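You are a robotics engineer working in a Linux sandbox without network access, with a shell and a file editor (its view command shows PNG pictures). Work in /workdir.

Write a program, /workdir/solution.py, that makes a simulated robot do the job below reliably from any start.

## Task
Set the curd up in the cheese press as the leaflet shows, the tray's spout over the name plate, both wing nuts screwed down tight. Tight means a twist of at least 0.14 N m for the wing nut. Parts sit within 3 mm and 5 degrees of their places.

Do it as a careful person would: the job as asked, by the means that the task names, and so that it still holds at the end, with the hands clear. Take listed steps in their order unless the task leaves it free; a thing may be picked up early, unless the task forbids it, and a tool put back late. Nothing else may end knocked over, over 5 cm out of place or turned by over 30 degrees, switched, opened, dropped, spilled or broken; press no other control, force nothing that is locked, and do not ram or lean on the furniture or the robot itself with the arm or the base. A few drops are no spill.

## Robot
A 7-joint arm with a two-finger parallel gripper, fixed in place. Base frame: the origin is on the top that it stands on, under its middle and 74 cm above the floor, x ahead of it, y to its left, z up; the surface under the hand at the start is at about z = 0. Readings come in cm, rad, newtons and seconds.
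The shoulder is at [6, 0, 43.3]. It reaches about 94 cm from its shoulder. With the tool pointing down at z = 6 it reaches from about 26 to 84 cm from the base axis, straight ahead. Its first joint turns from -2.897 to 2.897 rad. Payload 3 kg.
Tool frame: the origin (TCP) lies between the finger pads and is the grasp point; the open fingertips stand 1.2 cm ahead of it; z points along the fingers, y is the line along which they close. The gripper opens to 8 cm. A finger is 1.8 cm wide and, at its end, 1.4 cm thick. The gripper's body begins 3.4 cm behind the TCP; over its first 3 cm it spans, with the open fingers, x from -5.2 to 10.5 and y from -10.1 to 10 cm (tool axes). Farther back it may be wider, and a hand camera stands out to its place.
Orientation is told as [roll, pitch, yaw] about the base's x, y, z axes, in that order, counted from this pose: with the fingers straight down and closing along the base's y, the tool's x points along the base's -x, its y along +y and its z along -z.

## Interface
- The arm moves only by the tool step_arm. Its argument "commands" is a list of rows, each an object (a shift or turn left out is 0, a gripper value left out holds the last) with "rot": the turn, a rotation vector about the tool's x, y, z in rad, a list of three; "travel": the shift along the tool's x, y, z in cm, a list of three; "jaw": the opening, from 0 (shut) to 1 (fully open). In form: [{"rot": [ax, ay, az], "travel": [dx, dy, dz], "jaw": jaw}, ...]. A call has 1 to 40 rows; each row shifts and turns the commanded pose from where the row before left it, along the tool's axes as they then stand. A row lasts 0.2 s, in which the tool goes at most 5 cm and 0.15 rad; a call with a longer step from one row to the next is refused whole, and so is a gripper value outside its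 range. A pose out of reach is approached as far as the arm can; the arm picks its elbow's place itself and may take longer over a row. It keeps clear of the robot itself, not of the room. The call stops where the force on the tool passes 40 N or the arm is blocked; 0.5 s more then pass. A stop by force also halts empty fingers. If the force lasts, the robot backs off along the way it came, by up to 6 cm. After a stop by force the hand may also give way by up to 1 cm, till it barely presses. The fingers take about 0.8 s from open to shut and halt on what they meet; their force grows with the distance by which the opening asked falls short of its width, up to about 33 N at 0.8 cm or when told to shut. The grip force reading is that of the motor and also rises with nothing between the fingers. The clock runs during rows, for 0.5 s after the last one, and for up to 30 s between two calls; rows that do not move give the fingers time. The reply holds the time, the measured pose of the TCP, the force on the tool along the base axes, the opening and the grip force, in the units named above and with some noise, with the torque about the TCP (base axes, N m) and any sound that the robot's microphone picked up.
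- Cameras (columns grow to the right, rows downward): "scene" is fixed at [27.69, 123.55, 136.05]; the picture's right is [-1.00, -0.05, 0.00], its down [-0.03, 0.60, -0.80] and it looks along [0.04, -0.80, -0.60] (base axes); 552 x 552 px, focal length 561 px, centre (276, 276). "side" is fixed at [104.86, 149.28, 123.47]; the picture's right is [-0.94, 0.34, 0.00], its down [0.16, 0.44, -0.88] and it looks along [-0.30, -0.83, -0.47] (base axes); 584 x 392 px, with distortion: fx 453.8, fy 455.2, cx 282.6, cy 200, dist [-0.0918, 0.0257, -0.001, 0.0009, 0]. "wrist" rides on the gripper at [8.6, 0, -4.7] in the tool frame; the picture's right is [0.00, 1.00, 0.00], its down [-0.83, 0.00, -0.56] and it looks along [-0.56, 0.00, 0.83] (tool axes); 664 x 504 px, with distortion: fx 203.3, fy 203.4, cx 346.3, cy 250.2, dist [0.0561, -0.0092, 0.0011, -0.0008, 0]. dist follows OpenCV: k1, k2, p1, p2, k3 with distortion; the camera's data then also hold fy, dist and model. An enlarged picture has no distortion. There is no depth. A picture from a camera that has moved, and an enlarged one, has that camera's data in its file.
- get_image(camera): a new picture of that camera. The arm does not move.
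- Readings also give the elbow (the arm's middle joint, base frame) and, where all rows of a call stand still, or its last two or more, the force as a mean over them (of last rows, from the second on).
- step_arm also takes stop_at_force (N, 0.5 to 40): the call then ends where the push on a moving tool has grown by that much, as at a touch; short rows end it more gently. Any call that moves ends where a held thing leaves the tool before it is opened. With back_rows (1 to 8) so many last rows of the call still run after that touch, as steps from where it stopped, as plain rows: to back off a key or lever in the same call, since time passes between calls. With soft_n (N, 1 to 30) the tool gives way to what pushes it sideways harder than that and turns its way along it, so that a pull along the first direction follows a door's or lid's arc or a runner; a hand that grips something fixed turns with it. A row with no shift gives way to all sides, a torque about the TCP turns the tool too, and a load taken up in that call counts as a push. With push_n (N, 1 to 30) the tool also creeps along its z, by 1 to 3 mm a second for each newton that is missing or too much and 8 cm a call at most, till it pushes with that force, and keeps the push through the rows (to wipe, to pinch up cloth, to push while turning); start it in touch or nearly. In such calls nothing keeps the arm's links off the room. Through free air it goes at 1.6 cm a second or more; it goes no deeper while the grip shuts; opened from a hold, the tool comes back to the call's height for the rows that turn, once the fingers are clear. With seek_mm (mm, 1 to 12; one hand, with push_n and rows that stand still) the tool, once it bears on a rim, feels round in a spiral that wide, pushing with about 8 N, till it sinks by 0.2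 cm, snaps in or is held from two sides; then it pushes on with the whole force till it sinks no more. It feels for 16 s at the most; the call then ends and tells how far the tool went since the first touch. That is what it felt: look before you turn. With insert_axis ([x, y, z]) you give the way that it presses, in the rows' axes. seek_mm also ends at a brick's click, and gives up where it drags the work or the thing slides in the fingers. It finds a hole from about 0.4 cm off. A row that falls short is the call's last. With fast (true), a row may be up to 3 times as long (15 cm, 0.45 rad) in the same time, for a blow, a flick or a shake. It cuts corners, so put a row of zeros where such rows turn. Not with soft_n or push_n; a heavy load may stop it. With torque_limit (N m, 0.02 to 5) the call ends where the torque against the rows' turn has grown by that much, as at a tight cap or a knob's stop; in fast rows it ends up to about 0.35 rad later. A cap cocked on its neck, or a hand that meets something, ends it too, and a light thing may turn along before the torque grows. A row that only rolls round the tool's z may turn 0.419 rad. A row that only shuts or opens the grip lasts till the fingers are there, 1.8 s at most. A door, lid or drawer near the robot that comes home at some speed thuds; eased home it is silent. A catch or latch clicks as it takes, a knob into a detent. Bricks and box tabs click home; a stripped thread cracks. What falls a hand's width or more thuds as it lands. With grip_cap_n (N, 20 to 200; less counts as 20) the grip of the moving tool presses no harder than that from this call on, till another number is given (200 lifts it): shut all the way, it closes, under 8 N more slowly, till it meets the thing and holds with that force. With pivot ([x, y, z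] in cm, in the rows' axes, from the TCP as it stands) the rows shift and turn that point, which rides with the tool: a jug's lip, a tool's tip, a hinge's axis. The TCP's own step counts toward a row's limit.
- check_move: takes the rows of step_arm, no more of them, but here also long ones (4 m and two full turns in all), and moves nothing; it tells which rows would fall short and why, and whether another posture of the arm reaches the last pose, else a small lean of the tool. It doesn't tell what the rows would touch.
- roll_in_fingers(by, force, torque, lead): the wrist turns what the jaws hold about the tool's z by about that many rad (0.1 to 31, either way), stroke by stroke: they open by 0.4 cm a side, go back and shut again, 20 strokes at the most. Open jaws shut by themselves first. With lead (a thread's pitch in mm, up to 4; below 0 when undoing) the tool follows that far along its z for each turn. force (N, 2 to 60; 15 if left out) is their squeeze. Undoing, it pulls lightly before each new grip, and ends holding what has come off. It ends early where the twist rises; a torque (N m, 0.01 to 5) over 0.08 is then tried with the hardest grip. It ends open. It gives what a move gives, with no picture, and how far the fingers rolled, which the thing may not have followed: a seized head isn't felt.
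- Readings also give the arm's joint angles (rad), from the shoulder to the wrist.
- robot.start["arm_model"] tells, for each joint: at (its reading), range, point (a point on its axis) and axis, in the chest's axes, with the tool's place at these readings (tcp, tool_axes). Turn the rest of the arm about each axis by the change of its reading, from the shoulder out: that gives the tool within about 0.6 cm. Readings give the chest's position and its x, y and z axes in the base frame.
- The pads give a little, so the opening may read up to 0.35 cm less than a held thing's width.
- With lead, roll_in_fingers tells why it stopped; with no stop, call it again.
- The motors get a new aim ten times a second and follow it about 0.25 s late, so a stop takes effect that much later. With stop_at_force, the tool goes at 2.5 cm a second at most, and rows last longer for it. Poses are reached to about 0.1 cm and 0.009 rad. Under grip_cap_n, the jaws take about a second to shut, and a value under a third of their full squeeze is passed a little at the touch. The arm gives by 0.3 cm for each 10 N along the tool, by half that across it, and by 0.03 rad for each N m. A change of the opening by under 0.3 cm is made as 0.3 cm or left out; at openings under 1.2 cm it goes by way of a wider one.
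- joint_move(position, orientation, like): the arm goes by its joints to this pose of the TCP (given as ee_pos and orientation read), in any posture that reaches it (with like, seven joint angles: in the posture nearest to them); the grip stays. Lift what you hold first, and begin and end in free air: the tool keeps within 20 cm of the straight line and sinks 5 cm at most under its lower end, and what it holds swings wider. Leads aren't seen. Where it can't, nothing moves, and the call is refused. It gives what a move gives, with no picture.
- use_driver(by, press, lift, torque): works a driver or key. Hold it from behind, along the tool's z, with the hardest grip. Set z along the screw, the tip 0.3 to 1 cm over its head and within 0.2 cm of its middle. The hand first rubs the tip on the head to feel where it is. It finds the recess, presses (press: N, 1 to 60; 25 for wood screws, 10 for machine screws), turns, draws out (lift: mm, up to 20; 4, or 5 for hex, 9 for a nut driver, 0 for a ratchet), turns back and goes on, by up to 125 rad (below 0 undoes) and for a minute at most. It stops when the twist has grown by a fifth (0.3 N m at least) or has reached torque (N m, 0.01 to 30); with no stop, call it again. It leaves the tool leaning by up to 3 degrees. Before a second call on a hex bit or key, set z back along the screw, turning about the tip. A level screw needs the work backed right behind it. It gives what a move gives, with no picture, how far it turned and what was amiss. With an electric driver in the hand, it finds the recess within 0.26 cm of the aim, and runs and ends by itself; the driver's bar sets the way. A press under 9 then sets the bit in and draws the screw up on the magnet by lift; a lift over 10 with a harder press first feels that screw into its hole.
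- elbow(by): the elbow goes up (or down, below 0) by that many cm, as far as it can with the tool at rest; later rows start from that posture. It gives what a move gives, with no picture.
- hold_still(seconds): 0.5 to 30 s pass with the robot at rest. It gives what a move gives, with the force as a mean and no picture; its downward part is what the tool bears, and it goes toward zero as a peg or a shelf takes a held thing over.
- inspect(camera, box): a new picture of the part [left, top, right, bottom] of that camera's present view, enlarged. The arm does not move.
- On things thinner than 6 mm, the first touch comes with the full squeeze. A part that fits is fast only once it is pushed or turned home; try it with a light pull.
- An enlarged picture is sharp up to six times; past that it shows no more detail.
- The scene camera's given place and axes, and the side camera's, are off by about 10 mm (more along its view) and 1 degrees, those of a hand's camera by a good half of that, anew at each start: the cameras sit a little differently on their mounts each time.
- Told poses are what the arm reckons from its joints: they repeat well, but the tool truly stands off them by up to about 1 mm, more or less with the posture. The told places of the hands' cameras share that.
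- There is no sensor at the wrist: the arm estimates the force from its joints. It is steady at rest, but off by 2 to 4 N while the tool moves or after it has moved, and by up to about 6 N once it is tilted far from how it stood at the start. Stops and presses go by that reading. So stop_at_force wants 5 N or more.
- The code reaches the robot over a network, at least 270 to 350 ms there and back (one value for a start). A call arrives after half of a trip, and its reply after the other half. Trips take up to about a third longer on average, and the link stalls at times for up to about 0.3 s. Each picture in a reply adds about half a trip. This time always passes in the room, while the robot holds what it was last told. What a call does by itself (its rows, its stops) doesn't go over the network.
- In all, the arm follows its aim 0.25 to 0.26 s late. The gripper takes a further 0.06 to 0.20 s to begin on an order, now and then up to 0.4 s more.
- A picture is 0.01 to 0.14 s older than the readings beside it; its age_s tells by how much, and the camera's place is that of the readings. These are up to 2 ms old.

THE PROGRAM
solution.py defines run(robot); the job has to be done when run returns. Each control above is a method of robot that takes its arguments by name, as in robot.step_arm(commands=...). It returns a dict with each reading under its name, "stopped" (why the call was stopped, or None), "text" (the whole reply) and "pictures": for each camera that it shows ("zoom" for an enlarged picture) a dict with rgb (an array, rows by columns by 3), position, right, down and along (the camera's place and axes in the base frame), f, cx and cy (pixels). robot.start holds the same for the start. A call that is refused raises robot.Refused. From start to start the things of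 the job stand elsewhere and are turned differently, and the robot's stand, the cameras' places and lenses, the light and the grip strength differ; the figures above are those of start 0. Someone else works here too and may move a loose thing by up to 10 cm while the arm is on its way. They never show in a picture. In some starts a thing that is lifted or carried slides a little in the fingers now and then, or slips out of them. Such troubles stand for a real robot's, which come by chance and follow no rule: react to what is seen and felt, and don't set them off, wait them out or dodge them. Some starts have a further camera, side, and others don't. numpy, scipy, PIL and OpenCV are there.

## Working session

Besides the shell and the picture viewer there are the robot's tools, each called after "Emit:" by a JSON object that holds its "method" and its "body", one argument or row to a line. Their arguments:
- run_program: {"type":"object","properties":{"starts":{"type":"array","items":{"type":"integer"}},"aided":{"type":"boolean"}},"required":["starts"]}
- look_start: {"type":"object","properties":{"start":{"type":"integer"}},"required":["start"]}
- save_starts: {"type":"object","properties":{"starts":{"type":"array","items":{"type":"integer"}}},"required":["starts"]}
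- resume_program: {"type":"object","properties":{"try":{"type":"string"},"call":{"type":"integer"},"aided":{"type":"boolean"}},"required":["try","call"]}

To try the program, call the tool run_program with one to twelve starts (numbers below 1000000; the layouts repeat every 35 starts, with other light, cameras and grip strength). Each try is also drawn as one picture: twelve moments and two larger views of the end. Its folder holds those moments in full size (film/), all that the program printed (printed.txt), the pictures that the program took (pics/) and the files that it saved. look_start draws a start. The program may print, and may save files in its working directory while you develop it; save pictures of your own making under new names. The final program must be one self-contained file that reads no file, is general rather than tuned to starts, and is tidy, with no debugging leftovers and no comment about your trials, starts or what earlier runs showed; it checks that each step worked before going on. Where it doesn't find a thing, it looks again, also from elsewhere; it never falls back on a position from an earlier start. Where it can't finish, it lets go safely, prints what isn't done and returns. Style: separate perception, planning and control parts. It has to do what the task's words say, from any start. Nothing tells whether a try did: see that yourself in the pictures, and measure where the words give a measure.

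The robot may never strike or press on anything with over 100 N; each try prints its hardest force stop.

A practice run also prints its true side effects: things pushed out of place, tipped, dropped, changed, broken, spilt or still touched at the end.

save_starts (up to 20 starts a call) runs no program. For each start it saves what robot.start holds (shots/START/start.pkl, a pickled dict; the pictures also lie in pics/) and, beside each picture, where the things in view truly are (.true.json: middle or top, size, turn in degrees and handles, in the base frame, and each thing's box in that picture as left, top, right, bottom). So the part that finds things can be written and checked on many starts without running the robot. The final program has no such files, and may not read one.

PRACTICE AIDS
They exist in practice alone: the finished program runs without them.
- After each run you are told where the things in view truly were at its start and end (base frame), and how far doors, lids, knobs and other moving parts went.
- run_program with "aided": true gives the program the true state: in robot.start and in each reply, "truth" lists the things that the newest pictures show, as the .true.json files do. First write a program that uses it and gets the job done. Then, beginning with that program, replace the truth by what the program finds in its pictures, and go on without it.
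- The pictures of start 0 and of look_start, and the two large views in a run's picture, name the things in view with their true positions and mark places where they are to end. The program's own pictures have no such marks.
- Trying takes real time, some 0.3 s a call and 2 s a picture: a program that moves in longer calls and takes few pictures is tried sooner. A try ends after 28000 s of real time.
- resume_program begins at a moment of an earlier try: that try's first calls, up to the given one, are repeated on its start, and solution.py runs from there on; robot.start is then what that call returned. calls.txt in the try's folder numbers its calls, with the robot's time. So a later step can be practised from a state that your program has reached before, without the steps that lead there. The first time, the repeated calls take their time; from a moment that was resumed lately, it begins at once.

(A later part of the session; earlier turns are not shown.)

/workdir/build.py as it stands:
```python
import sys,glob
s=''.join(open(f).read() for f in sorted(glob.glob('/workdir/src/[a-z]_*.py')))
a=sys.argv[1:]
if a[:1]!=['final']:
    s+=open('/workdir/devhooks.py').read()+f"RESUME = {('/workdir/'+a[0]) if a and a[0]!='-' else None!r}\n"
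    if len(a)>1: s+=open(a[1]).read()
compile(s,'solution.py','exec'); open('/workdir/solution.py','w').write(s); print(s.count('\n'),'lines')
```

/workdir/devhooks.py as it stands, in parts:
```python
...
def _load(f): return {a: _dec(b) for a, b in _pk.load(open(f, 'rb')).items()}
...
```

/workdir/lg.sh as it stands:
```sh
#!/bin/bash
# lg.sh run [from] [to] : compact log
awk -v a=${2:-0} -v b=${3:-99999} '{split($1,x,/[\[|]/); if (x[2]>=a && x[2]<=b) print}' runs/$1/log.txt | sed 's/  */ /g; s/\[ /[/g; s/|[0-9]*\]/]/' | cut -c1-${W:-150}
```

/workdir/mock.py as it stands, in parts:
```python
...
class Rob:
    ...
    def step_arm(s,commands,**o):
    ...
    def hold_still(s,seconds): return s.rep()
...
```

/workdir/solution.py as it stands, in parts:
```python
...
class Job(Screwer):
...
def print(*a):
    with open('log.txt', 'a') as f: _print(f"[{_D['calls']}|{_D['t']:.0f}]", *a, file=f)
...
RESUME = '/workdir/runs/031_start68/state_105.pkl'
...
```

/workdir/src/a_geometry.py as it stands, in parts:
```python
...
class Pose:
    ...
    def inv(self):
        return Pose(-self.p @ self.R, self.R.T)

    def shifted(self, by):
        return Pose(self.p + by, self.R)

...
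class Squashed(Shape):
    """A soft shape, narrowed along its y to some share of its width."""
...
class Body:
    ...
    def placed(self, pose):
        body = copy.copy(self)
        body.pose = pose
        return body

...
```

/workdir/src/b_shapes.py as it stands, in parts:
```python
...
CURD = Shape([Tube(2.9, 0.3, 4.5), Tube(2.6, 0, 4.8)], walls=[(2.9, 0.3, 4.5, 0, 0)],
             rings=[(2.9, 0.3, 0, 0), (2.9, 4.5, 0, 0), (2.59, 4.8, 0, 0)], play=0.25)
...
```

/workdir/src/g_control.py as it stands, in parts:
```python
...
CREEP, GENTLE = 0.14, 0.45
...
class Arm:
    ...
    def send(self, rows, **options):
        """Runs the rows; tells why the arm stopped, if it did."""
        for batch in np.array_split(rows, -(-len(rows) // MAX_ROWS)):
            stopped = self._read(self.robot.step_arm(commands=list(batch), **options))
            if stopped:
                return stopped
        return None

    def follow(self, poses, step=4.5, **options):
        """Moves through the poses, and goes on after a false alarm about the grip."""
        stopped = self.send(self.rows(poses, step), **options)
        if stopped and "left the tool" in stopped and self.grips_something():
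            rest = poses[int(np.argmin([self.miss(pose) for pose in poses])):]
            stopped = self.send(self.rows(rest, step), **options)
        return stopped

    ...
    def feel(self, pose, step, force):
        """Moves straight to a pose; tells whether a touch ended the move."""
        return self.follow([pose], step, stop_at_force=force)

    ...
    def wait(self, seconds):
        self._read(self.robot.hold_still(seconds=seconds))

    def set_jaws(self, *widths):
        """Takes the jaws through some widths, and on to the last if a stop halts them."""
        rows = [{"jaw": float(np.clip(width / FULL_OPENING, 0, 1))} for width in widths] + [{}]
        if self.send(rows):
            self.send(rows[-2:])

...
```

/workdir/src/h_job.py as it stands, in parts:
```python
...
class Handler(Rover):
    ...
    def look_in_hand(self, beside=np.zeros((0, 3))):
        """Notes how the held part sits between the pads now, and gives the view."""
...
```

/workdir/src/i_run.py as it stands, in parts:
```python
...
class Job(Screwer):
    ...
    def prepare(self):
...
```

Emit:
{"method": "resume_program", "body": {
  "try": "031_start68",
  "call": 105
}}

```text
start 68: the program ran to its end; ended at 414 s after 169 calls; force stops 0; side effects: none; picture: runs/033_start68/film.png
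truly, at the start (base frame, cm): whey tray middle [72.5, 20.5, 2.3], turned 55.0 degrees; drained curd middle [80.3, 32.3, 3.6], turned -150.0 degrees; cheese mould middle [55.8, 32.0, 4.5], turned 142.0 degrees; follower disc middle [73.7, 42.6, 2.4], turned 130.0 degrees; pressure block middle [44.6, -18.9, 2.6], turned 73.0 degrees; press crossbar middle [41.7, 17.4, 1.9], turned -134.0 degrees; press spring middle [64.1, -6.1, 1.4], turned 173.0 degrees; thick washer middle [45.6, -3.9, 2.3], turned -135.0 degrees; press spring middle [43.7, -0.6, 2.6], turned -158.0 degrees; thick washer middle [40.7, -8.8, 2.3], turned -135.0 degrees; wing nut middle [37.6, -11.4, 2.1], turned -42.0 degrees; wing nut middle [32.5, -3.5, 2.3], turned -135.0 degrees; yellow t-shirt middle [64.5, -21.4, 3.2], its own corners (two of the hem, then the upper outer ends) [[60.1, -17.3, 0.2], [64.2, -20.7, 0.1], [59.8, -30.9, 0.1], [66.5, -12.4, 0.1]], the middle of its top edge [69.8, -28.0, 0.3], 19% lying open; folded green t-shirt middle [40.7, -43.5, 3.1], turned 46.0 degrees; folded blue t-shirt middle [39.7, -43.1, 1.0], turned 44.0 degrees; cheese press bed middle [56.9, 8.8, 9.7], turned -135.0 degrees
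truly, at the end (base frame, cm): whey tray middle [56.1, 9.6, 4.8], turned -135.0 degrees; drained curd middle [80.4, 32.4, 3.6], turned -154.0 degrees; cheese mould middle [55.8, 32.0, 4.5], turned 142.0 degrees; follower disc middle [73.7, 42.6, 2.3], turned 130.0 degrees; press crossbar middle [41.7, 17.4, 1.9], turned -134.0 degrees; press spring middle [43.7, -0.6, 2.6], turned -158.0 degrees; cheese press leaflet middle [93.9, 7.9, 13.3], turned -132.0 degrees; cheese press bed middle [56.9, 8.8, 9.7], turned -135.0 degrees; grey dairy board middle [55.5, 10.3, 1.3], turned -135.0 degrees
```

```bash
cd /workdir; W=400 ./lg.sh 033_start68
```

```text
[105] only+3 7.07 1.2s 5.2/2.6!2>4.68/10.1 | 1.4s 5.25/2.9!3>5.25/2.1 | 1.3s 5.38/1.8!3>5.38/1.2 | 1.3s 5.25/2.4!2>5.25/1.9 | 1.5s 5.38/1.5!4>5.38/1.5 | 1.3s 5.28/2.3!1>5.25/1.7 | 1.3s 5.41/2.2!3>5.41/3.0
[105] only 7.12 1.3s 5.3/2.4!1>5.3/3.0 | 1.2s 5.28/2.5>5.3/2.6 | 1.4s 5.28/2.0!1>5.3/2.3 | 1.7s 5.36/2.5!1>5.36/3.9 | 1.2s 5.41/2.8>5.41/3.4 | 1.4s 5.33/3.3!1>5.36/4.0 | 1.4s 5.3/2.4!1>5.33/3.2
[105] trav 7.07 1.4s 5.3/3.0!1>5.33/3.7 | 1.4s 5.33/3.3!1>5.33/2.9 | 1.2s 5.3/3.1!1>5.3/3.5 | 1.3s 5.28/2.9!1>5.3/3.2 | 1.3s 5.33/3.3!1>5.33/2.9 | 1.3s 5.36/2.1!1>5.36/3.4 | 1.3s 5.43/3.2!1>5.41/2.5
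[105] trav near 6.11 1.2s 5.33/2.2!1>5.36/3.4 | 1.4s 5.3/3.1>5.3/3.8 | 1.3s 5.28/2.0!1>5.28/2.7 | 1.4s 5.3/2.5!1>5.3/2.6 | 1.2s 5.28/3.4!1>5.28/3.0 | 1.2s 5.3/1.8!1>5.3/1.9 | 1.1s 5.28/2.1!1>5.28/2.1
[105] only near 6.06 1.2s 5.28/2.2!1>5.28/2.5 | 1.9s 5.49/2.5>5.49/3.6 | 1.3s 5.3/3.4!1>5.33/3.6 | 1.2s 5.28/2.8!1>5.3/3.1 | 1.2s 5.36/4.0!1>5.33/3.5 | 1.4s 5.36/2.7>5.36/4.0 | 1.2s 5.41/3.0>5.38/2.4
[105] only+3 near 6.11 1.2s 5.33/2.9!3>5.33/3.2 | 1.3s 5.3/2.7!2>5.33/3.4 | 1.4s 5.33/3.4!3>5.33/3.6 | 1.3s 5.33/4.3!2>5.3/3.0 | 1.2s 5.33/2.4!2>5.33/2.5 | 1.2s 5.28/2.8!2>5.3/3.5 | 1.7s 5.33/2.8!2>5.33/2.6
[105] free 8.01 1.1s 6.4/0.1>6.4/0.0 | 1.2s 6.4/0.1>6.4/0.1 | 1.2s 6.4/0.1>6.4/0.0 | 1.4s 6.4/0.1>6.4/0.0 | 1.2s 6.4/0.1>6.4/0.1 | 1.4s 6.4/0.0>6.4/0.0 | 1.2s 6.4/0.1>6.4/0.0
[105] free only 8.01 1.2s 6.4/0.0>6.4/0.0 | 1.4s 6.4/0.0>6.4/0.0 | 1.2s 6.4/0.0>6.4/0.1 | 1.1s 6.4/0.0>6.4/0.1 | 1.2s 6.4/0.1>6.4/0.1 | 1.2s 6.4/0.1>6.4/0.1 | 1.2s 6.4/0.1>6.4/0.1
[105] The press is set up, and both wing nuts are tight.
[105] END cpu 1
```

```bash
cd /workdir; for r in runs/01[2-8]*_start*; do grep -h "SOFT_SQUEEZE =\|soft.*0\.[0-9]" $r/solution.py | head -1 | cut -c1-80 | sed "s|^|$(basename $r) |"; awk '/STEP curd/{p=1} /STEP mould/{p=0} p' $r/log.txt | grep "curd ask\|FINAL\|hand \|Setback" | sed 's/  */ /g; s/|[0-9]*\]/]/; s/rot.*\] w/w/' | cut -c1-70| head -7 | tr '\n' ' '; echo; done 2>/dev/null | grep -v "^$" | cut -c1-420 | head -50
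```

```text
[64] curd ask 5.7 5.71 0.7 [66] curd ask 5.55 5.57 0.9 [68] curd FINAL ask 5.4 5.42 1.6 [72] hand 0.50 d [-0.23 -0. 1.21] w 5.4 [104] curd ask 5.7 5.74 1.0 [106] curd ask 5.55 5.57 1.6 [108] curd FINAL ask 5.4 5.42 2.0 
[61] curd ask 5.7 5.74 0.1 [63] curd ask 5.55 5.59 0.8 [65] curd ask 5.4 5.4 1.7 [67] curd FINAL ask 5.15 5.22 2.7 [98] curd ask 5.7 5.74 0.3 [100] curd ask 5.55 5.55 0.6 [102] curd ask 5.4 5.4 2.3 
[63] curd ask 5.7 5.54 1.0 [65] curd ask 5.55 5.46 1.9 [67] curd ask 5.4 5.25 3.1 [69] curd ask 5.15 5.04 4.3 [71] curd FINAL ask 0 4.03 21.3  raise Setback(f"the {kind.name} is not where it was noted") <run_path>.Setback: the curd is not where it was noted 
[63] curd ask 5.7 5.7 0.7 [65] curd ask 5.55 5.59 0.9 [67] curd ask 5.4 5.4 1.0 [69] curd FINAL ask 5.15 5.17 0.1 [100] curd ask 5.7 5.7 0.2 [102] curd ask 5.55 5.59 0.4 [104] curd ask 5.4 5.28 2.1 
018_start35     return (np.linalg.norm(off[:2]) < (0.25 if kind.soft else 0.4) and low < off
018_start36     return (np.linalg.norm(off[:2]) < (0.25 if kind.soft else 0.4) and low < off
[64] hand 0.38 d [ 0.01 0.01 -0.02] w 4.93 [66] hand 0.32 d [ 0.04 -0.01 -0.01] w 4.93 
018_start37     return (np.linalg.norm(off[:2]) < (0.25 if kind.soft else 0.4) and low < off
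[70] hand 0.28 d [0.08 0. 0.74] w 4.91 [72] hand 0.25 d [0.05 0. 0.76] w 4.91 
018_start38     return (np.linalg.norm(off[:2]) < (0.25 if kind.soft else 0.4) and low < off
[69] Setback with the curd: the part has slipped from the fingers [109] hand 0.28 d [0.05 0.01 0.06] w 4.38 [112] hand 0.27 d [-0.01 0. 0.01] w 4.34 [115] hand 0.28 d [-0.01 0. -0.02] w 4.34 [118] hand 0.28 d [-0.01 0. -0.02] w 4.34 [121] hand 0.27 d [-0.05 -0.01 0.05] w 4.34 [124] hand 0.28 d [-0.04 0.01 0.02] w 4.34 
018_start40     return (np.linalg.norm(off[:2]) < (0.25 if kind.soft else 0.4) and low < off
[69] hand 0.27 d [-0.3 0.01 0.4 ] w 4.92 [71] hand 0.27 d [-0.28 0.01 0.42] w 4.92 [74] hand 0.22 d [-0.06 -0.01 0.01] w 4.92 [77] hand 0.26 d [-0.31 0.01 0.44] w 4.92 [80] hand 0.25 d [-0.29 0.02 0.43] w 4.92 [83] hand 0.22 d [-0.05 -0.01 0.01] w 4.92 [86] hand 0.27 d [-0.3 0.01 0.43] w 4.92 
018_start41     return (np.linalg.norm(off[:2]) < (0.25 if kind.soft else 0.4) and low < off
[73] Setback with the curd: the curd was not lifted [97] Setback with the curd: the curd is not where it was noted [121] Setback with the curd: the curd is not where it was noted [145] Setback with the curd: the curd is not where it was noted [169] Setback with the curd: the curd is not where it was noted [193] Setback with the curd: the curd is not where it was noted [213] Setback with the curd: the curd is not wher
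018_start42     return (np.linalg.norm(off[:2]) < (0.25 if kind.soft else 0.4) and low < off
[74] hand 0.25 d [ 0.04 -0. 0.01] w 4.29 [75] Setback with the curd: the hand was stopped on its way [77] hand 0.35 d [ 0.12 -0. 0.68] w 4.28 [104] Setback with the curd: the curd is not where it was noted [128] Setback with the curd: the curd is not where it was noted [153] Setback with the curd: the curd is not where it was noted [177] Setback with the curd: the curd is not where it was noted 
018_start44     return (np.linalg.norm(off[:2]) < (0.25 if kind.soft else 0.4) and low < off
[102] Setback with the curd: the curd was not lifted [136] hand 0.28 d [ 0. -0.01 0.04] w 5.1 [139] hand 0.34 d [-0.11 0.01 0.37] w 5.1 [141] hand 0.34 d [-0.03 0. 0.04] w 5.1 
```

```bash
cd /workdir; grep -n "def close_on" -A16 runs/018_start42/solution.py | head -24; grep -n "def set_jaws" -A8 runs/018_start42/solution.py; cat > x_a.py <<'E'
def _run(s):
    r = s.arm.robot.r
    def show(a): return f"{a.get('width')}/{a.get('gripper_force')}" + ('!' + a['stopped'].split('row ')[1][0] if a.get('stopped') else '')
    J = lambda w, **k: {'jaw': w / 8, **k}
    T = dict(travel=[0, 0, 0.001])
    for name, rows, opt in (('only+3', [J(5.55), {}, {}, {}], {}), ('only', [J(5.55)], {}), ('trav', [J(5.55, **T)], {}), ('cap', [J(5.55)], dict(grip_cap_n=20))):
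        out = []; stops = 0; ws = []
        for _ in range(70):
            r.step_arm(commands=[J(7.1)])
            a = r.step_arm(commands=rows, **opt); b = r.hold_still(seconds=0.5)
            stops += bool(a.get('stopped')); ws.append(b['width'])
            if min(a['width'], b['width']) < 5.3: out.append(f"{_} {show(a)}>{show(b)}>{show(r.hold_still(seconds=1))}>{show(r.step_arm(commands=[T]))}")
        print(name, stops, np.percentile(ws, [5, 50, 95]), ' | '.join(out))
    r.step_arm(commands=[J(7.1), {}])
Job.run = _run
Job.withdraw = lambda s: None
E
python3 build.py runs/031_start68/state_105.pkl x_a.py
```

```text
2127:    def close_on(self, kind, width):
2128-        """Shuts the fingers, by stages on a soft part; tells whether they hold what they should."""
2129-        arm, asked = self.arm, width - 0.7
2130-        if kind.soft:
2131-            arm.set_jaws(width, width - 0.35, asked)
2132-            for _ in range(3):
2133-                if not SOFT_GRIP[0] < arm.grip_force < SOFT_GRIP[1]:
2134-                    asked += 0.3 if arm.grip_force > SOFT_GRIP[0] else -0.3
2135-                    arm.set_jaws(asked)
2136-        else:
2137-            arm.set_jaws(0.0)
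2138-        self.grip_width = arm.width
2139-        return arm.grip_force > 2 if kind.soft else -0.45 < arm.width - width < 0.35
2140-
2141-    def still_holds(self):
2142-        arm = self.arm
2143-        if self.held and (arm.width < max(0.08, 0.6 * self.grip_width) or arm.grip_force < 1.1):
1868:    def set_jaws(self, *widths):
1869-        """Takes the jaws through some widths, and on to the last if a stop halts them."""
1870-        rows = [{"jaw": float(np.clip(width / FULL_OPENING, 0, 1))} for width in widths] + [{}]
1871-        if self.send(rows):
1872-            self.send(rows[-2:])
1873-
1874-    def seek_down(self):
1875-        """Pressing lightly downward, feels round in a small spiral till the hand sinks."""
1876-        self.send([{}, {}], push_n=5, seek_mm=3, insert_axis=(-self.tool.R[2]).tolist())
2971 lines
```

Emit:
{"method": "resume_program", "body": {
  "try": "031_start68",
  "call": 105
}}

```text
start 68: the program ran to its end; ended at 1392 s after 873 calls; force stops 0; side effects: none; picture: runs/034_start68/film.png
truly, at the start (base frame, cm): whey tray middle [72.5, 20.5, 2.3], turned 55.0 degrees; drained curd middle [80.3, 32.3, 3.6], turned -150.0 degrees; cheese mould middle [55.8, 32.0, 4.5], turned 142.0 degrees; follower disc middle [73.7, 42.6, 2.4], turned 130.0 degrees; pressure block middle [44.6, -18.9, 2.6], turned 73.0 degrees; press crossbar middle [41.7, 17.4, 1.9], turned -134.0 degrees; press spring middle [64.1, -6.1, 1.4], turned 173.0 degrees; thick washer middle [45.6, -3.9, 2.3], turned -135.0 degrees; press spring middle [43.7, -0.6, 2.6], turned -158.0 degrees; thick washer middle [40.7, -8.8, 2.3], turned -135.0 degrees; wing nut middle [37.6, -11.4, 2.1], turned -42.0 degrees; wing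 nut middle [32.5, -3.5, 2.3], turned -135.0 degrees; yellow t-shirt middle [64.5, -21.4, 3.2], its own corners (two of the hem, then the upper outer ends) [[60.1, -17.3, 0.2], [64.2, -20.7, 0.1], [59.8, -30.9, 0.1], [66.5, -12.4, 0.1]], the middle of its top edge [69.8, -28.0, 0.3], 19% lying open; folded green t-shirt middle [40.7, -43.5, 3.1], turned 46.0 degrees; folded blue t-shirt middle [39.7, -43.1, 1.0], turned 44.0 degrees; cheese press bed middle [56.9, 8.8, 9.7], turned -135.0 degrees
truly, at the end (base frame, cm): whey tray middle [56.1, 9.6, 4.8], turned -135.0 degrees; drained curd middle [80.1, 32.3, 3.6], turned -153.0 degrees; cheese mould middle [55.8, 32.0, 4.5], turned 142.0 degrees; follower disc middle [74.1, 43.0, 2.3], turned 129.0 degrees; press crossbar middle [41.7, 17.4, 1.9], turned -134.0 degrees; press spring middle [43.7, -0.6, 2.6], turned -158.0 degrees; cheese press leaflet middle [93.9, 7.9, 13.3], turned -132.0 degrees; cheese press bed middle [56.9, 8.8, 9.7], turned -135.0 degrees; grey dairy board middle [55.5, 10.3, 1.3], turned -135.0 degrees
```

```bash
cd /workdir; W=900 ./lg.sh 034_start68
```

```text
[105] only+3 25 [5.41 5.52 5.59] 
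[105] only 25 [5.39 5.54 5.56] 3 5.59/0.5>5.25/27.4>5.59/1.2>5.56/0.8 | 25 4.89/13.4>5.59/1.2>5.59/0.9>5.59/0.6 | 29 5.59/1.0>4.81/9.1>5.59/0.0>5.54/1.4
[105] trav 25 [5.39 5.46 5.56] 15 4.91/13.3>5.25/26.9>5.54/0.0>5.56/1.5 | 26 4.78/7.3!1>5.56/1.4>5.54/1.1>5.54/1.1
[105] cap 20 [5.25 5.51 5.56] 3 4.84/11.6>5.59/0.9>5.59/1.1>5.54/1.2 | 9 5.59/0.1!1>4.89/12.4>5.54/1.2>5.54/0.9 | 10 4.99/16.9>5.38/34.1>4.81/10.5>5.56/1.5 | 21 4.76/7.4!1>5.51/0.0>5.56/1.4>5.56/0.1 | 37 4.91/13.6>4.78/9.2>5.54/0.1>5.54/1.1 | 45 4.91/13.3>5.2/27.0>5.54/1.4>5.54/0.8 | 49 4.99/16.4>5.3/4.2>4.78/8.7>5.56/1.1 | 50 4.91/13.3>4.91/14.6>5.54/0.9>5.54/0.8 | 52 4.76/8.3!1>5.51/0.1>5.54/1.1>5.54/0.5 | 62 4.86/10.8>5.51/0.8>5.54/1.6>5.54/1.3 | 63 4.99/16.2>5.36/6.7>5.38/1.4>5.38/1.3
[105] The press is set up, and both wing nuts are tight.
[105] END cpu 3
```

```bash
cd /workdir; cat > x_a.py <<'E'
def _run(s):
    s.prepare(); r = s.arm.robot.r; arm = s.arm; d = _load(RESUME); part = d['part']
    def show(a): return f"{a.get('width')}/{a.get('gripper_force')}" + ('!' + a['stopped'].split('row ')[1][0] if a.get('stopped') else '')
    J = lambda w, **k: {'jaw': w / 8, **k}
    home = arm.tool; global _ov
    out = []
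    for _ in range(40):
        r.step_arm(commands=[J(7.1)])
        a = r.step_arm(commands=[J(5.25), {}, {}, {}]); b = r.hold_still(seconds=0.5); out.append(show(b))
    print(*out)
    r.step_arm(commands=[J(7.1)])
    for ask in (5.3, 5.4, 5.45, 5.5):
        arm.send([J(ask), {}, {}, {}]); arm.wait(1)
        s.held = part.placed(home.inv() @ part.pose); s.held.shape = Squashed(CURD, (arm.width + .05) / 5.8); s.check_hold = lambda: None
        print('ask', ask, arm.width, arm.grip_force); s.look_in_hand()
        arm.follow([home.shifted(1.5 * Z)], 0.45); s.look_in_hand()
        for k in range(2):
            arm.follow([home.shifted(10 * Z + -5 * X)], 4.5); arm.follow([home.shifted(4 * Z - 20 * Y - 5 * X + 10 * Z)], 4.5); arm.follow([home.shifted(10 * Z - 5 * X)], 4.5); arm.follow([home.shifted(2 * Z)], 4.5); s.look_in_hand()
        print(arm.width, arm.grip_force, arm.force)
        arm.feel(home, CREEP, 6); arm.set_jaws(7.1); arm.follow([home])
Job.run = _run
Job.withdraw = lambda s: None
E
python3 build.py runs/031_start68/state_105.pkl x_a.py
```

```text
2977 lines
```

Emit:
{"method": "resume_program", "body": {
  "try": "031_start68",
  "call": 105
}}

```text
start 68: the program ran to its end; ended at 467 s after 196 calls; force stops 0; side effects: none; picture: runs/035_start68/film.png
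truly, at the start (base frame, cm): whey tray middle [72.5, 20.5, 2.3], turned 55.0 degrees; drained curd middle [80.3, 32.3, 3.6], turned -150.0 degrees; cheese mould middle [55.8, 32.0, 4.5], turned 142.0 degrees; follower disc middle [73.7, 42.6, 2.4], turned 130.0 degrees; pressure block middle [44.6, -18.9, 2.6], turned 73.0 degrees; press crossbar middle [41.7, 17.4, 1.9], turned -134.0 degrees; press spring middle [64.1, -6.1, 1.4], turned 173.0 degrees; thick washer middle [45.6, -3.9, 2.3], turned -135.0 degrees; press spring middle [43.7, -0.6, 2.6], turned -158.0 degrees; thick washer middle [40.7, -8.8, 2.3], turned -135.0 degrees; wing nut middle [37.6, -11.4, 2.1], turned -42.0 degrees; wing nut middle [32.5, -3.5, 2.3], turned -135.0 degrees; yellow t-shirt middle [64.5, -21.4, 3.2], its own corners (two of the hem, then the upper outer ends) [[60.1, -17.3, 0.2], [64.2, -20.7, 0.1], [59.8, -30.9, 0.1], [66.5, -12.4, 0.1]], the middle of its top edge [69.8, -28.0, 0.3], 19% lying open; folded green t-shirt middle [40.7, -43.5, 3.1], turned 46.0 degrees; folded blue t-shirt middle [39.7, -43.1, 1.0], turned 44.0 degrees; cheese press bed middle [56.9, 8.8, 9.7], turned -135.0 degrees
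truly, at the end (base frame, cm): whey tray middle [56.1, 9.6, 4.8], turned -135.0 degrees; drained curd middle [74.7, 31.8, 3.6], turned -156.0 degrees; cheese mould middle [55.8, 32.0, 4.5], turned 142.0 degrees; follower disc middle [73.7, 42.6, 2.3], turned 130.0 degrees; press crossbar middle [41.7, 17.4, 1.9], turned -134.0 degrees; thick washer middle [45.6, -3.9, 2.3], turned -135.0 degrees; press spring middle [43.7, -0.6, 2.6], turned -158.0 degrees; cheese press leaflet middle [93.9, 7.9, 13.3], turned -132.0 degrees; cheese press bed middle [56.9, 8.8, 9.7], turned -135.0 degrees; grey dairy board middle [55.5, 10.3, 1.3], turned -135.0 degrees
```

```bash
cd /workdir; W=700 ./lg.sh 035_start68 | sed 's/STOP row.*left the tool.*/LEFT/'
```

```text
[105] 5.15/3.3 5.1/3.7 5.1/3.5 5.25/1.8 5.15/3.5 5.12/2.1 5.28/1.8 5.15/3.5 5.17/3.2 5.2/2.9 5.1/4.4 5.2/4.0 5.15/4.0 5.2/3.7 5.2/3.7 5.17/3.2 5.17/3.3 5.2/3.7 5.28/3.5 5.2/3.3 5.28/3.2 5.15/2.8 5.15/2.5 5.2/3.6 5.12/3.8 5.02/3.6 5.15/3.8 5.15/3.6 5.15/3.2 5.17/3.3 5.15/3.3 5.17/2.0 5.2/4.0 5.1/3.4 5.15/3.9 5.15/3.0 5.33/9.0 5.15/2.6 5.15/2.5 5.2/2.4
[106] LEFT
[107] ask 5.3 5.2 3.5
[108] hand 0.79 d [0.19 -0.03 0.26] rot [-0.7 -0.1 -0.3] w 5.2
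[110] hand 0.81 d [0.06 -0.01 0.03] rot [-0.1 0.1 -0.3] w 5.2
[115] hand 0.80 d [0.08 -0. 0.43] rot [-0.1 0.5 -0.5] w 5.17
[120] hand 0.79 d [0.06 0. 0.33] rot [-0.1 0.6 -0.4] w 5.17
[120] 5.17 2.8 [-0.9 -1.8 -2.4]
[125] ask 5.4 5.38 0.8
[126] hand 0.83 d [0.2 -0.02 0.04] rot [-0.4 0.2 -0.1] w 5.38
[128] hand 0.80 d [0.12 0. 0.15] rot [-0.2 0.1 0.2] w 5.43
[133] hand 0.81 d [0.08 0. 0.4 ] rot [-0. 0.3 0.1] w 5.43
[135] LEFT
[139] hand 0.80 d [0.15 -0. 0.48] rot [0. 0.5 0. ] w 5.41
[139] 5.41 2.3 [-0.7 -2.4 -1.7]
[140] STOP row 13: F [80.29, 32.23, 5.62] [-1.5, -2.2, -1.1]
[144] ask 5.45 5.43 0.8
[145] hand 0.82 d [0.22 -0.02 -0.01] rot [-0.2 -0.3 -0.1] w 5.43
[147] hand 0.80 d [0.13 0.01 0.27] rot [-0.3 0.1 0.2] w 5.49
[149] LEFT
[153] hand 0.82 d [0.1 -0. 0.4] rot [-0. 0.3 0. ] w 5.49
[154] LEFT
[159] hand 0.20 d [0.22 0.01 -0.18] rot [-0.3 9.6 0.1] w 5.41
[159] 5.41 0.0 [-1.3 -2.2 -1.9]
[164] ask 5.5 5.51 0.0
[165] hand 0.25 d [0.06 -0.02 0.36] rot [0.5 0.3 -0.1] w 5.51
[167] hand 0.24 d [0.75 -0.02 0.53] rot [0.4 28.2 -0.2] w 5.51
[172] hand 0.25 d [0.8 -0.01 0.57] rot [0.2 27.7 -0.1] w 5.51
[177] hand 0.23 d [0.75 -0.02 0.56] rot [0.5 27.5 -0.2] w 5.51
[177] 5.51 0.1 [-1.7 -2.4 -1.1]
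[180] The press is set up, and both wing nuts are tight.
[180] END cpu 8
```

```bash
cd /workdir; for r in runs/02[68]_start* runs/031_start*; do awk '/STEP curd/{p=1} /STEP mould/{p=0} p' $r/log.txt | grep "plan\|hand \|close" | sed 's/  */ /g; s/^[^ ]* //; s/rot.*//; s/plan.*tilt//; s/lean.* \([0-9.]*\) *\] w.*/h\1/; s/close True [0-9.]*//; s/hand [0-9.]* d//' | head -5 | tr '\n' ' ' | sed "s|^|$(basename $r | sed s/_start/:/) |"; echo; done | grep -v "^$"
```

```text
026:43  0>0 h3.3  0>0 h3.3  4.87 7.4  [-0. 0.01 0.1 ]   [ 0.06 -0. -0.01]  
026:45  0>0 h3.3  5.13 4.3  [-0.28 -0. 0.38]   [0.01 0.01 0. ]  
026:46  0>0 h3.3  5.04 4.8  [-0.08 0.01 0.06]   [ 0.04 -0. 0.02]  
026:47  0>0 h3.3  5.05 4.0  [-0.03 -0. -0.01]   [ 0.02 0.01 -0. ]  
026:49  0>0 h3.3  5.07 5.3  [-0.1 0. 0.34]   [0.05 0. 0.17]  
026:50  0>0 h3.3  5.1 3.8  [-0.06 -0.01 0.18]   [0.02 0. 0.04]  
026:52  45>45 h3.09  45>45 h2.92  45>45 h3.09  45>45 h2.92  45>45 h2.92 
026:53  0>0 h3.3  5.05 5.1  [-0.07 -0.01 0.17]   [0.02 0. 0.01]  
028:54  0>0 h3.3  5.11 4.6  [-0.03 0.01 0.35]   [ 0.03 -0. 0. ]  
028:55  0>0 h3.3  5.06 4.7  [-0.05 0.01 0.12]   [ 0.06 -0.02 0.19]  
028:56  15>15 h3.89  5.12 3.6  [-0.13 -0.01 0.08]   [ 0.03 -0. -0.01]  
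028:57  45>45 h3.81  5.03 4.1  [ 0.01 -0.01 0.02]   [0.01 0. 0.04]  
028:58  15>15 h3.89  4.79 7.7  [0.03 0.01 0.12]   [ 0.03 0.01 -0.02]  
028:59  0>0 h3.3  5.07 4.5  [-0.06 0.02 0.13]   [0.07 0.01 0. ]  
028:60  0>0 h3.3  5.04 2.9  [-0.12 0.01 1.05]   [-0.01 0.02 0. ]  
028:83  0>0 h3.3  5.02 4.9  [-0.07 0.01 0.15]   [0.05 0.01 0.05]  
028:86  0>0 h3.3 close False 5.8 4.98 1.6 Setback with the curd: the fingers did not close on the curd as they should  0>0 h3.3  4.99 3.9 
028:87  45>45 h3.09  [0.02 0.01 0.07]   [-0. 0. 0.01]   45>45 h3.09  5.04 5.4 
031:61  0>0 h3.3  5.1 4.3  [-0.1 0.01 0.22]   [ 0.02 0. -0. ]  
031:62  15>15 h3.89  5.11 3.9  [0.02 0. 0.11]   [0.04 0. 0. ]  
031:63  15>15 h3.89  5.04 4.5  [0.04 0. 0.11]   [-0.01 0.01 0.04]  
031:64  15>15 h3.89  5.04 4.7  [-0.04 0.02 0.05]   [ 0.04 0. -0.03]  
031:65  0>0 h3.3  5.05 4.4  [-0.1 0.01 0.12]   [0.01 0. 0.01]  
031:66  0>0 h3.3  5.04 5.1  [-0.01 -0. 0.12]   [-0.02 0. 0.1 ]  
031:67  23>45 h3.81  5.15 4.0  [-0.02 -0.01 0.09]   [ 0.03 -0. 0.01]  
031:68  15>15 h3.89  4.26 13.1  [ 0.5 -0.02 0.8 ]   31>60 h3.75  4.86 6.3 
031:69  15>15 h3.89  4.67 3.7  15>15 h3.89  0>0 h3.3  4.9 4.7 
031:89  0>0 h3.3  4.88 6.9  [-0.05 0.01 0.11]   [0.03 0.01 0. ]  
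```

```bash
cd /workdir && ls && wc -l src/* && cat src/e_arm*
```

```text
__pycache__
ba.py
build.py
cal1.pkl
cal1.py
cal2.py
cal3.pkl
cal3.py
col.pkl
dev.py
devhooks.py
dl.py
dv.py
e1.py
e2.py
e3.py
e4.py
ed.py
gt.py
kin_test.py
lg.sh
meas1.py
meas2.py
meas3.py
meas4.py
meas5.py
mock.py
mont.py
mounts.pkl
pics
runs
shots
show.py
solution.py
src
start0
summ.py
t1.py
t10.py
t11.py
t12.py
t13.py
t14.py
t15.py
t16.py
t17.py
t18.py
t2.py
t3.py
t4.py
t5.py
t6.py
t7.py
t8.py
t9.py
tri_f.py
truth.py
worlds.pkl
x_a.py
x_c.py
x_curd.py
x_e.py
x_r.py
x_screw.py
xl.py
xl2.py
xl3.py
   363 src/a_geometry.py
   161 src/b_shapes.py
   188 src/b_z_kinds.py
   209 src/c_view.py
   429 src/d_search.py
   152 src/e_arm.py
   431 src/f_plan.py
   359 src/g_control.py
   263 src/h_job.py
   101 src/h_screw.py
   141 src/i_run.py
  2797 total


# ======================================================================================
# Planning: what the arm reaches and which way it goes
# ======================================================================================

FLANGE_BACK, WRIST_OFFSET, LINK_RADIUS = 20.7, 8.8, 6.2
WRIST_SPAN, FULL_FOLD, FULL_STRETCH = (27.0, 69.0), 20.0, 71.3


def spin(axes, angles):
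    """Rotation matrices about one axis for many angles."""
    k = np.cross(np.eye(3), axes)
    return (np.eye(3) + np.sin(angles)[:, None, None] * k
            + (1 - np.cos(angles))[:, None, None] * (k @ k))


class Kinematics:
    def __init__(self, start):
        model = start["arm_model"]
        chest = Pose(start["chest position"], np.array(start["chest axes"]).T)
        self.zero = np.array(model["at"])
        self.low, self.high = np.array(model["range"]).T
        self.points = chest(model["point"])
        self.axes = unit(np.array(model["axis"]) @ chest.R.T)
        self.tool = chest @ Pose(model["tcp"], np.array(model["tool_axes"]).T)
        self.shoulder = self.points[0]

    def forward(self, joints):
        """For rows of joint angles: joint points, joint axes, tool places and tool axes."""
        R, t = np.tile(np.eye(3), (len(joints), 1, 1)), np.zeros((len(joints), 3))
        points, axes = [], []
        for i, (point, axis) in enumerate(zip(self.points, self.axes)):
            points.append(R @ point + t)
            axes.append(R @ axis)
            R = R @ spin(axis, joints[:, i] - self.zero[i])
            t = points[-1] - R @ point
        return np.stack(points, 1), np.stack(axes, 1), R @ self.tool.p + t, R @ self.tool.R

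    def polar(self, pose):
        """A tool pose as azimuth, radius, height, roll and two angles of lean."""
        x, y = pose.p[:2] - self.shoulder[:2]
        azimuth = np.arctan2(y, x)
        relative = turn(-Z * azimuth) @ pose.R @ FINGERS_DOWN
        lean = swing(Z, relative[:, 2])
        roll = (rotvec(lean.T @ relative)[2] + 135 * DEG) % (2 * np.pi) - 135 * DEG
        return np.r_[azimuth, np.hypot(x, y), pose.p[2], roll, rotvec(lean)[:2]]

    def from_polar(self, polar):
        azimuth, radius, height, roll = polar[:4]
        radial = turn(Z * azimuth)
        return Pose(np.r_[self.shoulder[:2] + radius * radial[:2, 0], height],
                    radial @ turn(np.r_[polar[4:], 0]) @ turn(Z * roll) @ FINGERS_DOWN)

    def wrist_span(self, pose):
        """How far from the shoulder the wrist stands, with the elbow up."""
        flange = pose.p - FLANGE_BACK * pose.axis - self.shoulder
        inward = -unit(np.r_[flange[:2], 0]) - 0.3 * Z * (pose.axis[:2] @ unit(flange[:2]))
        return np.linalg.norm(flange + WRIST_OFFSET * unit(inward - pose.axis * (inward @ pose.axis)))

    def within_span(self, pose, least, most):
        """The pose, moved toward or away from the shoulder till the arm reaches it."""
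        outward = unit(np.r_[pose.p[:2] - self.shoulder[:2], 0])
        for _ in range(60):
            span = self.wrist_span(pose)
            if least <= span <= most:
                break
            pose = pose.shifted(outward * (0.4 if span < least else -0.4))
        return pose

    def solve(self, poses):
        """Joint angles with the elbow as high as the limits allow, and each one's strain.

        The strain is 0 for an easy pose, about 1 for an awkward one, infinite out of reach.
        """
        places, frames = np.array([p.p for p in poses]), np.array([p.R for p in poses])
        polar = np.array([self.polar(p) for p in poses])
        joints = np.tile([0, 0.3, 0, 2.1, 0, 0.75, 0], (len(poses), 1))
        joints[:, 0], joints[:, 6] = polar[:, 0], -polar[:, 3]
        scale = np.r_[np.ones(3), np.full(3, 25.0)]
        for step in range(30):
            joints = np.clip(joints, self.low + 0.03, self.high - 0.03)
            points, axes, tcp, R = self.forward(joints)
            miss = scale * np.c_[places - tcp, rotvec(frames @ R.transpose(0, 2, 1))]
            J = (scale * np.concatenate([np.cross(axes, tcp[:, None] - points), axes], 2))
            inverse = J @ np.linalg.inv(J.transpose(0, 2, 1) @ J + 2.0 * np.eye(6))
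            wish = self._crowding(joints) * -1.5
            wish[:, 2] -= 0.3 * joints[:, 2]
            wish *= step < 22
            change = wish + np.einsum("nij,nj->ni", inverse, miss - np.einsum("nij,ni->nj", J, wish))
            joints = joints + change / np.maximum(1, np.abs(change).max(1, keepdims=True) / 0.4)
        strain = (np.abs(joints[:, 2] * np.sin(joints[:, 1])) + 0.3 * np.abs(joints[:, 2])
                  + 6 * (self._crowding(joints) ** 2).sum(1)
                  + 12 * np.abs(joints[:, 2]) * np.maximum(0.35 - np.abs(joints[:, 5]), 0)
                  + 3 * np.maximum(joints[:, 3] - 2.8, 0) + 2 * np.maximum(1.0 - joints[:, 3], 0))
        strain[(np.linalg.norm(miss, axis=1) > 0.15) | (joints[:, 3] < 0.68)] = np.inf
        return joints, strain

    def _crowding(self, joints):
        crowding = (np.maximum(joints - (self.high - 0.45), 0)
                    + np.minimum(joints - (self.low + 0.45), 0))
        crowding[:, 3] = 0
        return crowding

    def sweep(self, start, end):
        """The tool's poses while the joints turn evenly from start to end."""
        _, _, places, frames = self.forward(np.linspace(start, end, 12))
        return [Pose(p, R) for p, R in zip(places, frames)]

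    def elbow_height(self, joints):
        return self.forward(joints[None])[0][0, 3, 2]

    def link_balls(self, joints):
        """Centres of balls, LINK_RADIUS wide, that cover the forearm and wrist."""
        points, axes, _, _ = self.forward(joints)
        elbow, wrist, side = points[:, 3], points[:, 5], axes[:, 5]
        balls = [wrist + s * (elbow - wrist) + d * side
                 for s in (0, 0.15, 0.3, 0.5, 0.75, 1) for d in (0, 6.5 * (s < 0.6))]
        return np.stack(balls, 1)


def straight(start, end, step=1.0, turn_step=0.1):
    """Poses along the straight way from start (left out) to end."""
    twist = end.twist_from(start)
    count = int(np.ceil(max(np.linalg.norm(twist[:3]) / step,
                            np.linalg.norm(twist[3:]) / turn_step, 1e-6)))
    return [start.nudged(twist * (i + 1) / count) for i in range(count)]


def arched(kinematics, start, end, height, fold=WRIST_SPAN[0], step=3.5, turn_step=0.12):
    """Poses that rise from start to a height, go round the shoulder and sink to end.

    They bulge outward where the wrist would come nearer to the shoulder than fold.
    """
    rise = start.shifted(Z * max(0.0, height - start.p[2]))
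    sink = end.shifted(Z * max(0.0, height - end.p[2]))
    a, b = kinematics.polar(rise), kinematics.polar(sink)
    count = int(np.ceil(max(np.linalg.norm((b - a)[:3] * (max(a[1], b[1]), 1, 1)) / step,
                            (abs((b - a)[[0, 3]].sum()) + np.linalg.norm((b - a)[4:])) / turn_step,
                            1e-6)))
    poses = (straight(start, rise, step)
             + [kinematics.from_polar(a + (b - a) * (i + 1) / count) for i in range(count)]
             + straight(sink, end, step))
    spans = kinematics.wrist_span(start), kinematics.wrist_span(end)
    limited = []
    for pose in poses[:-1]:
        room = [0.3 * np.linalg.norm(pose.p - p.p) for p in (start, end)]
        least = min(fold, spans[0] + room[0], spans[1] + room[1])
        most = max(WRIST_SPAN[1], spans[0] - room[0], spans[1] - room[1])
        limited.append(kinematics.within_span(pose, least - 0.1, most + 0.1))
    return limited + [end]
```

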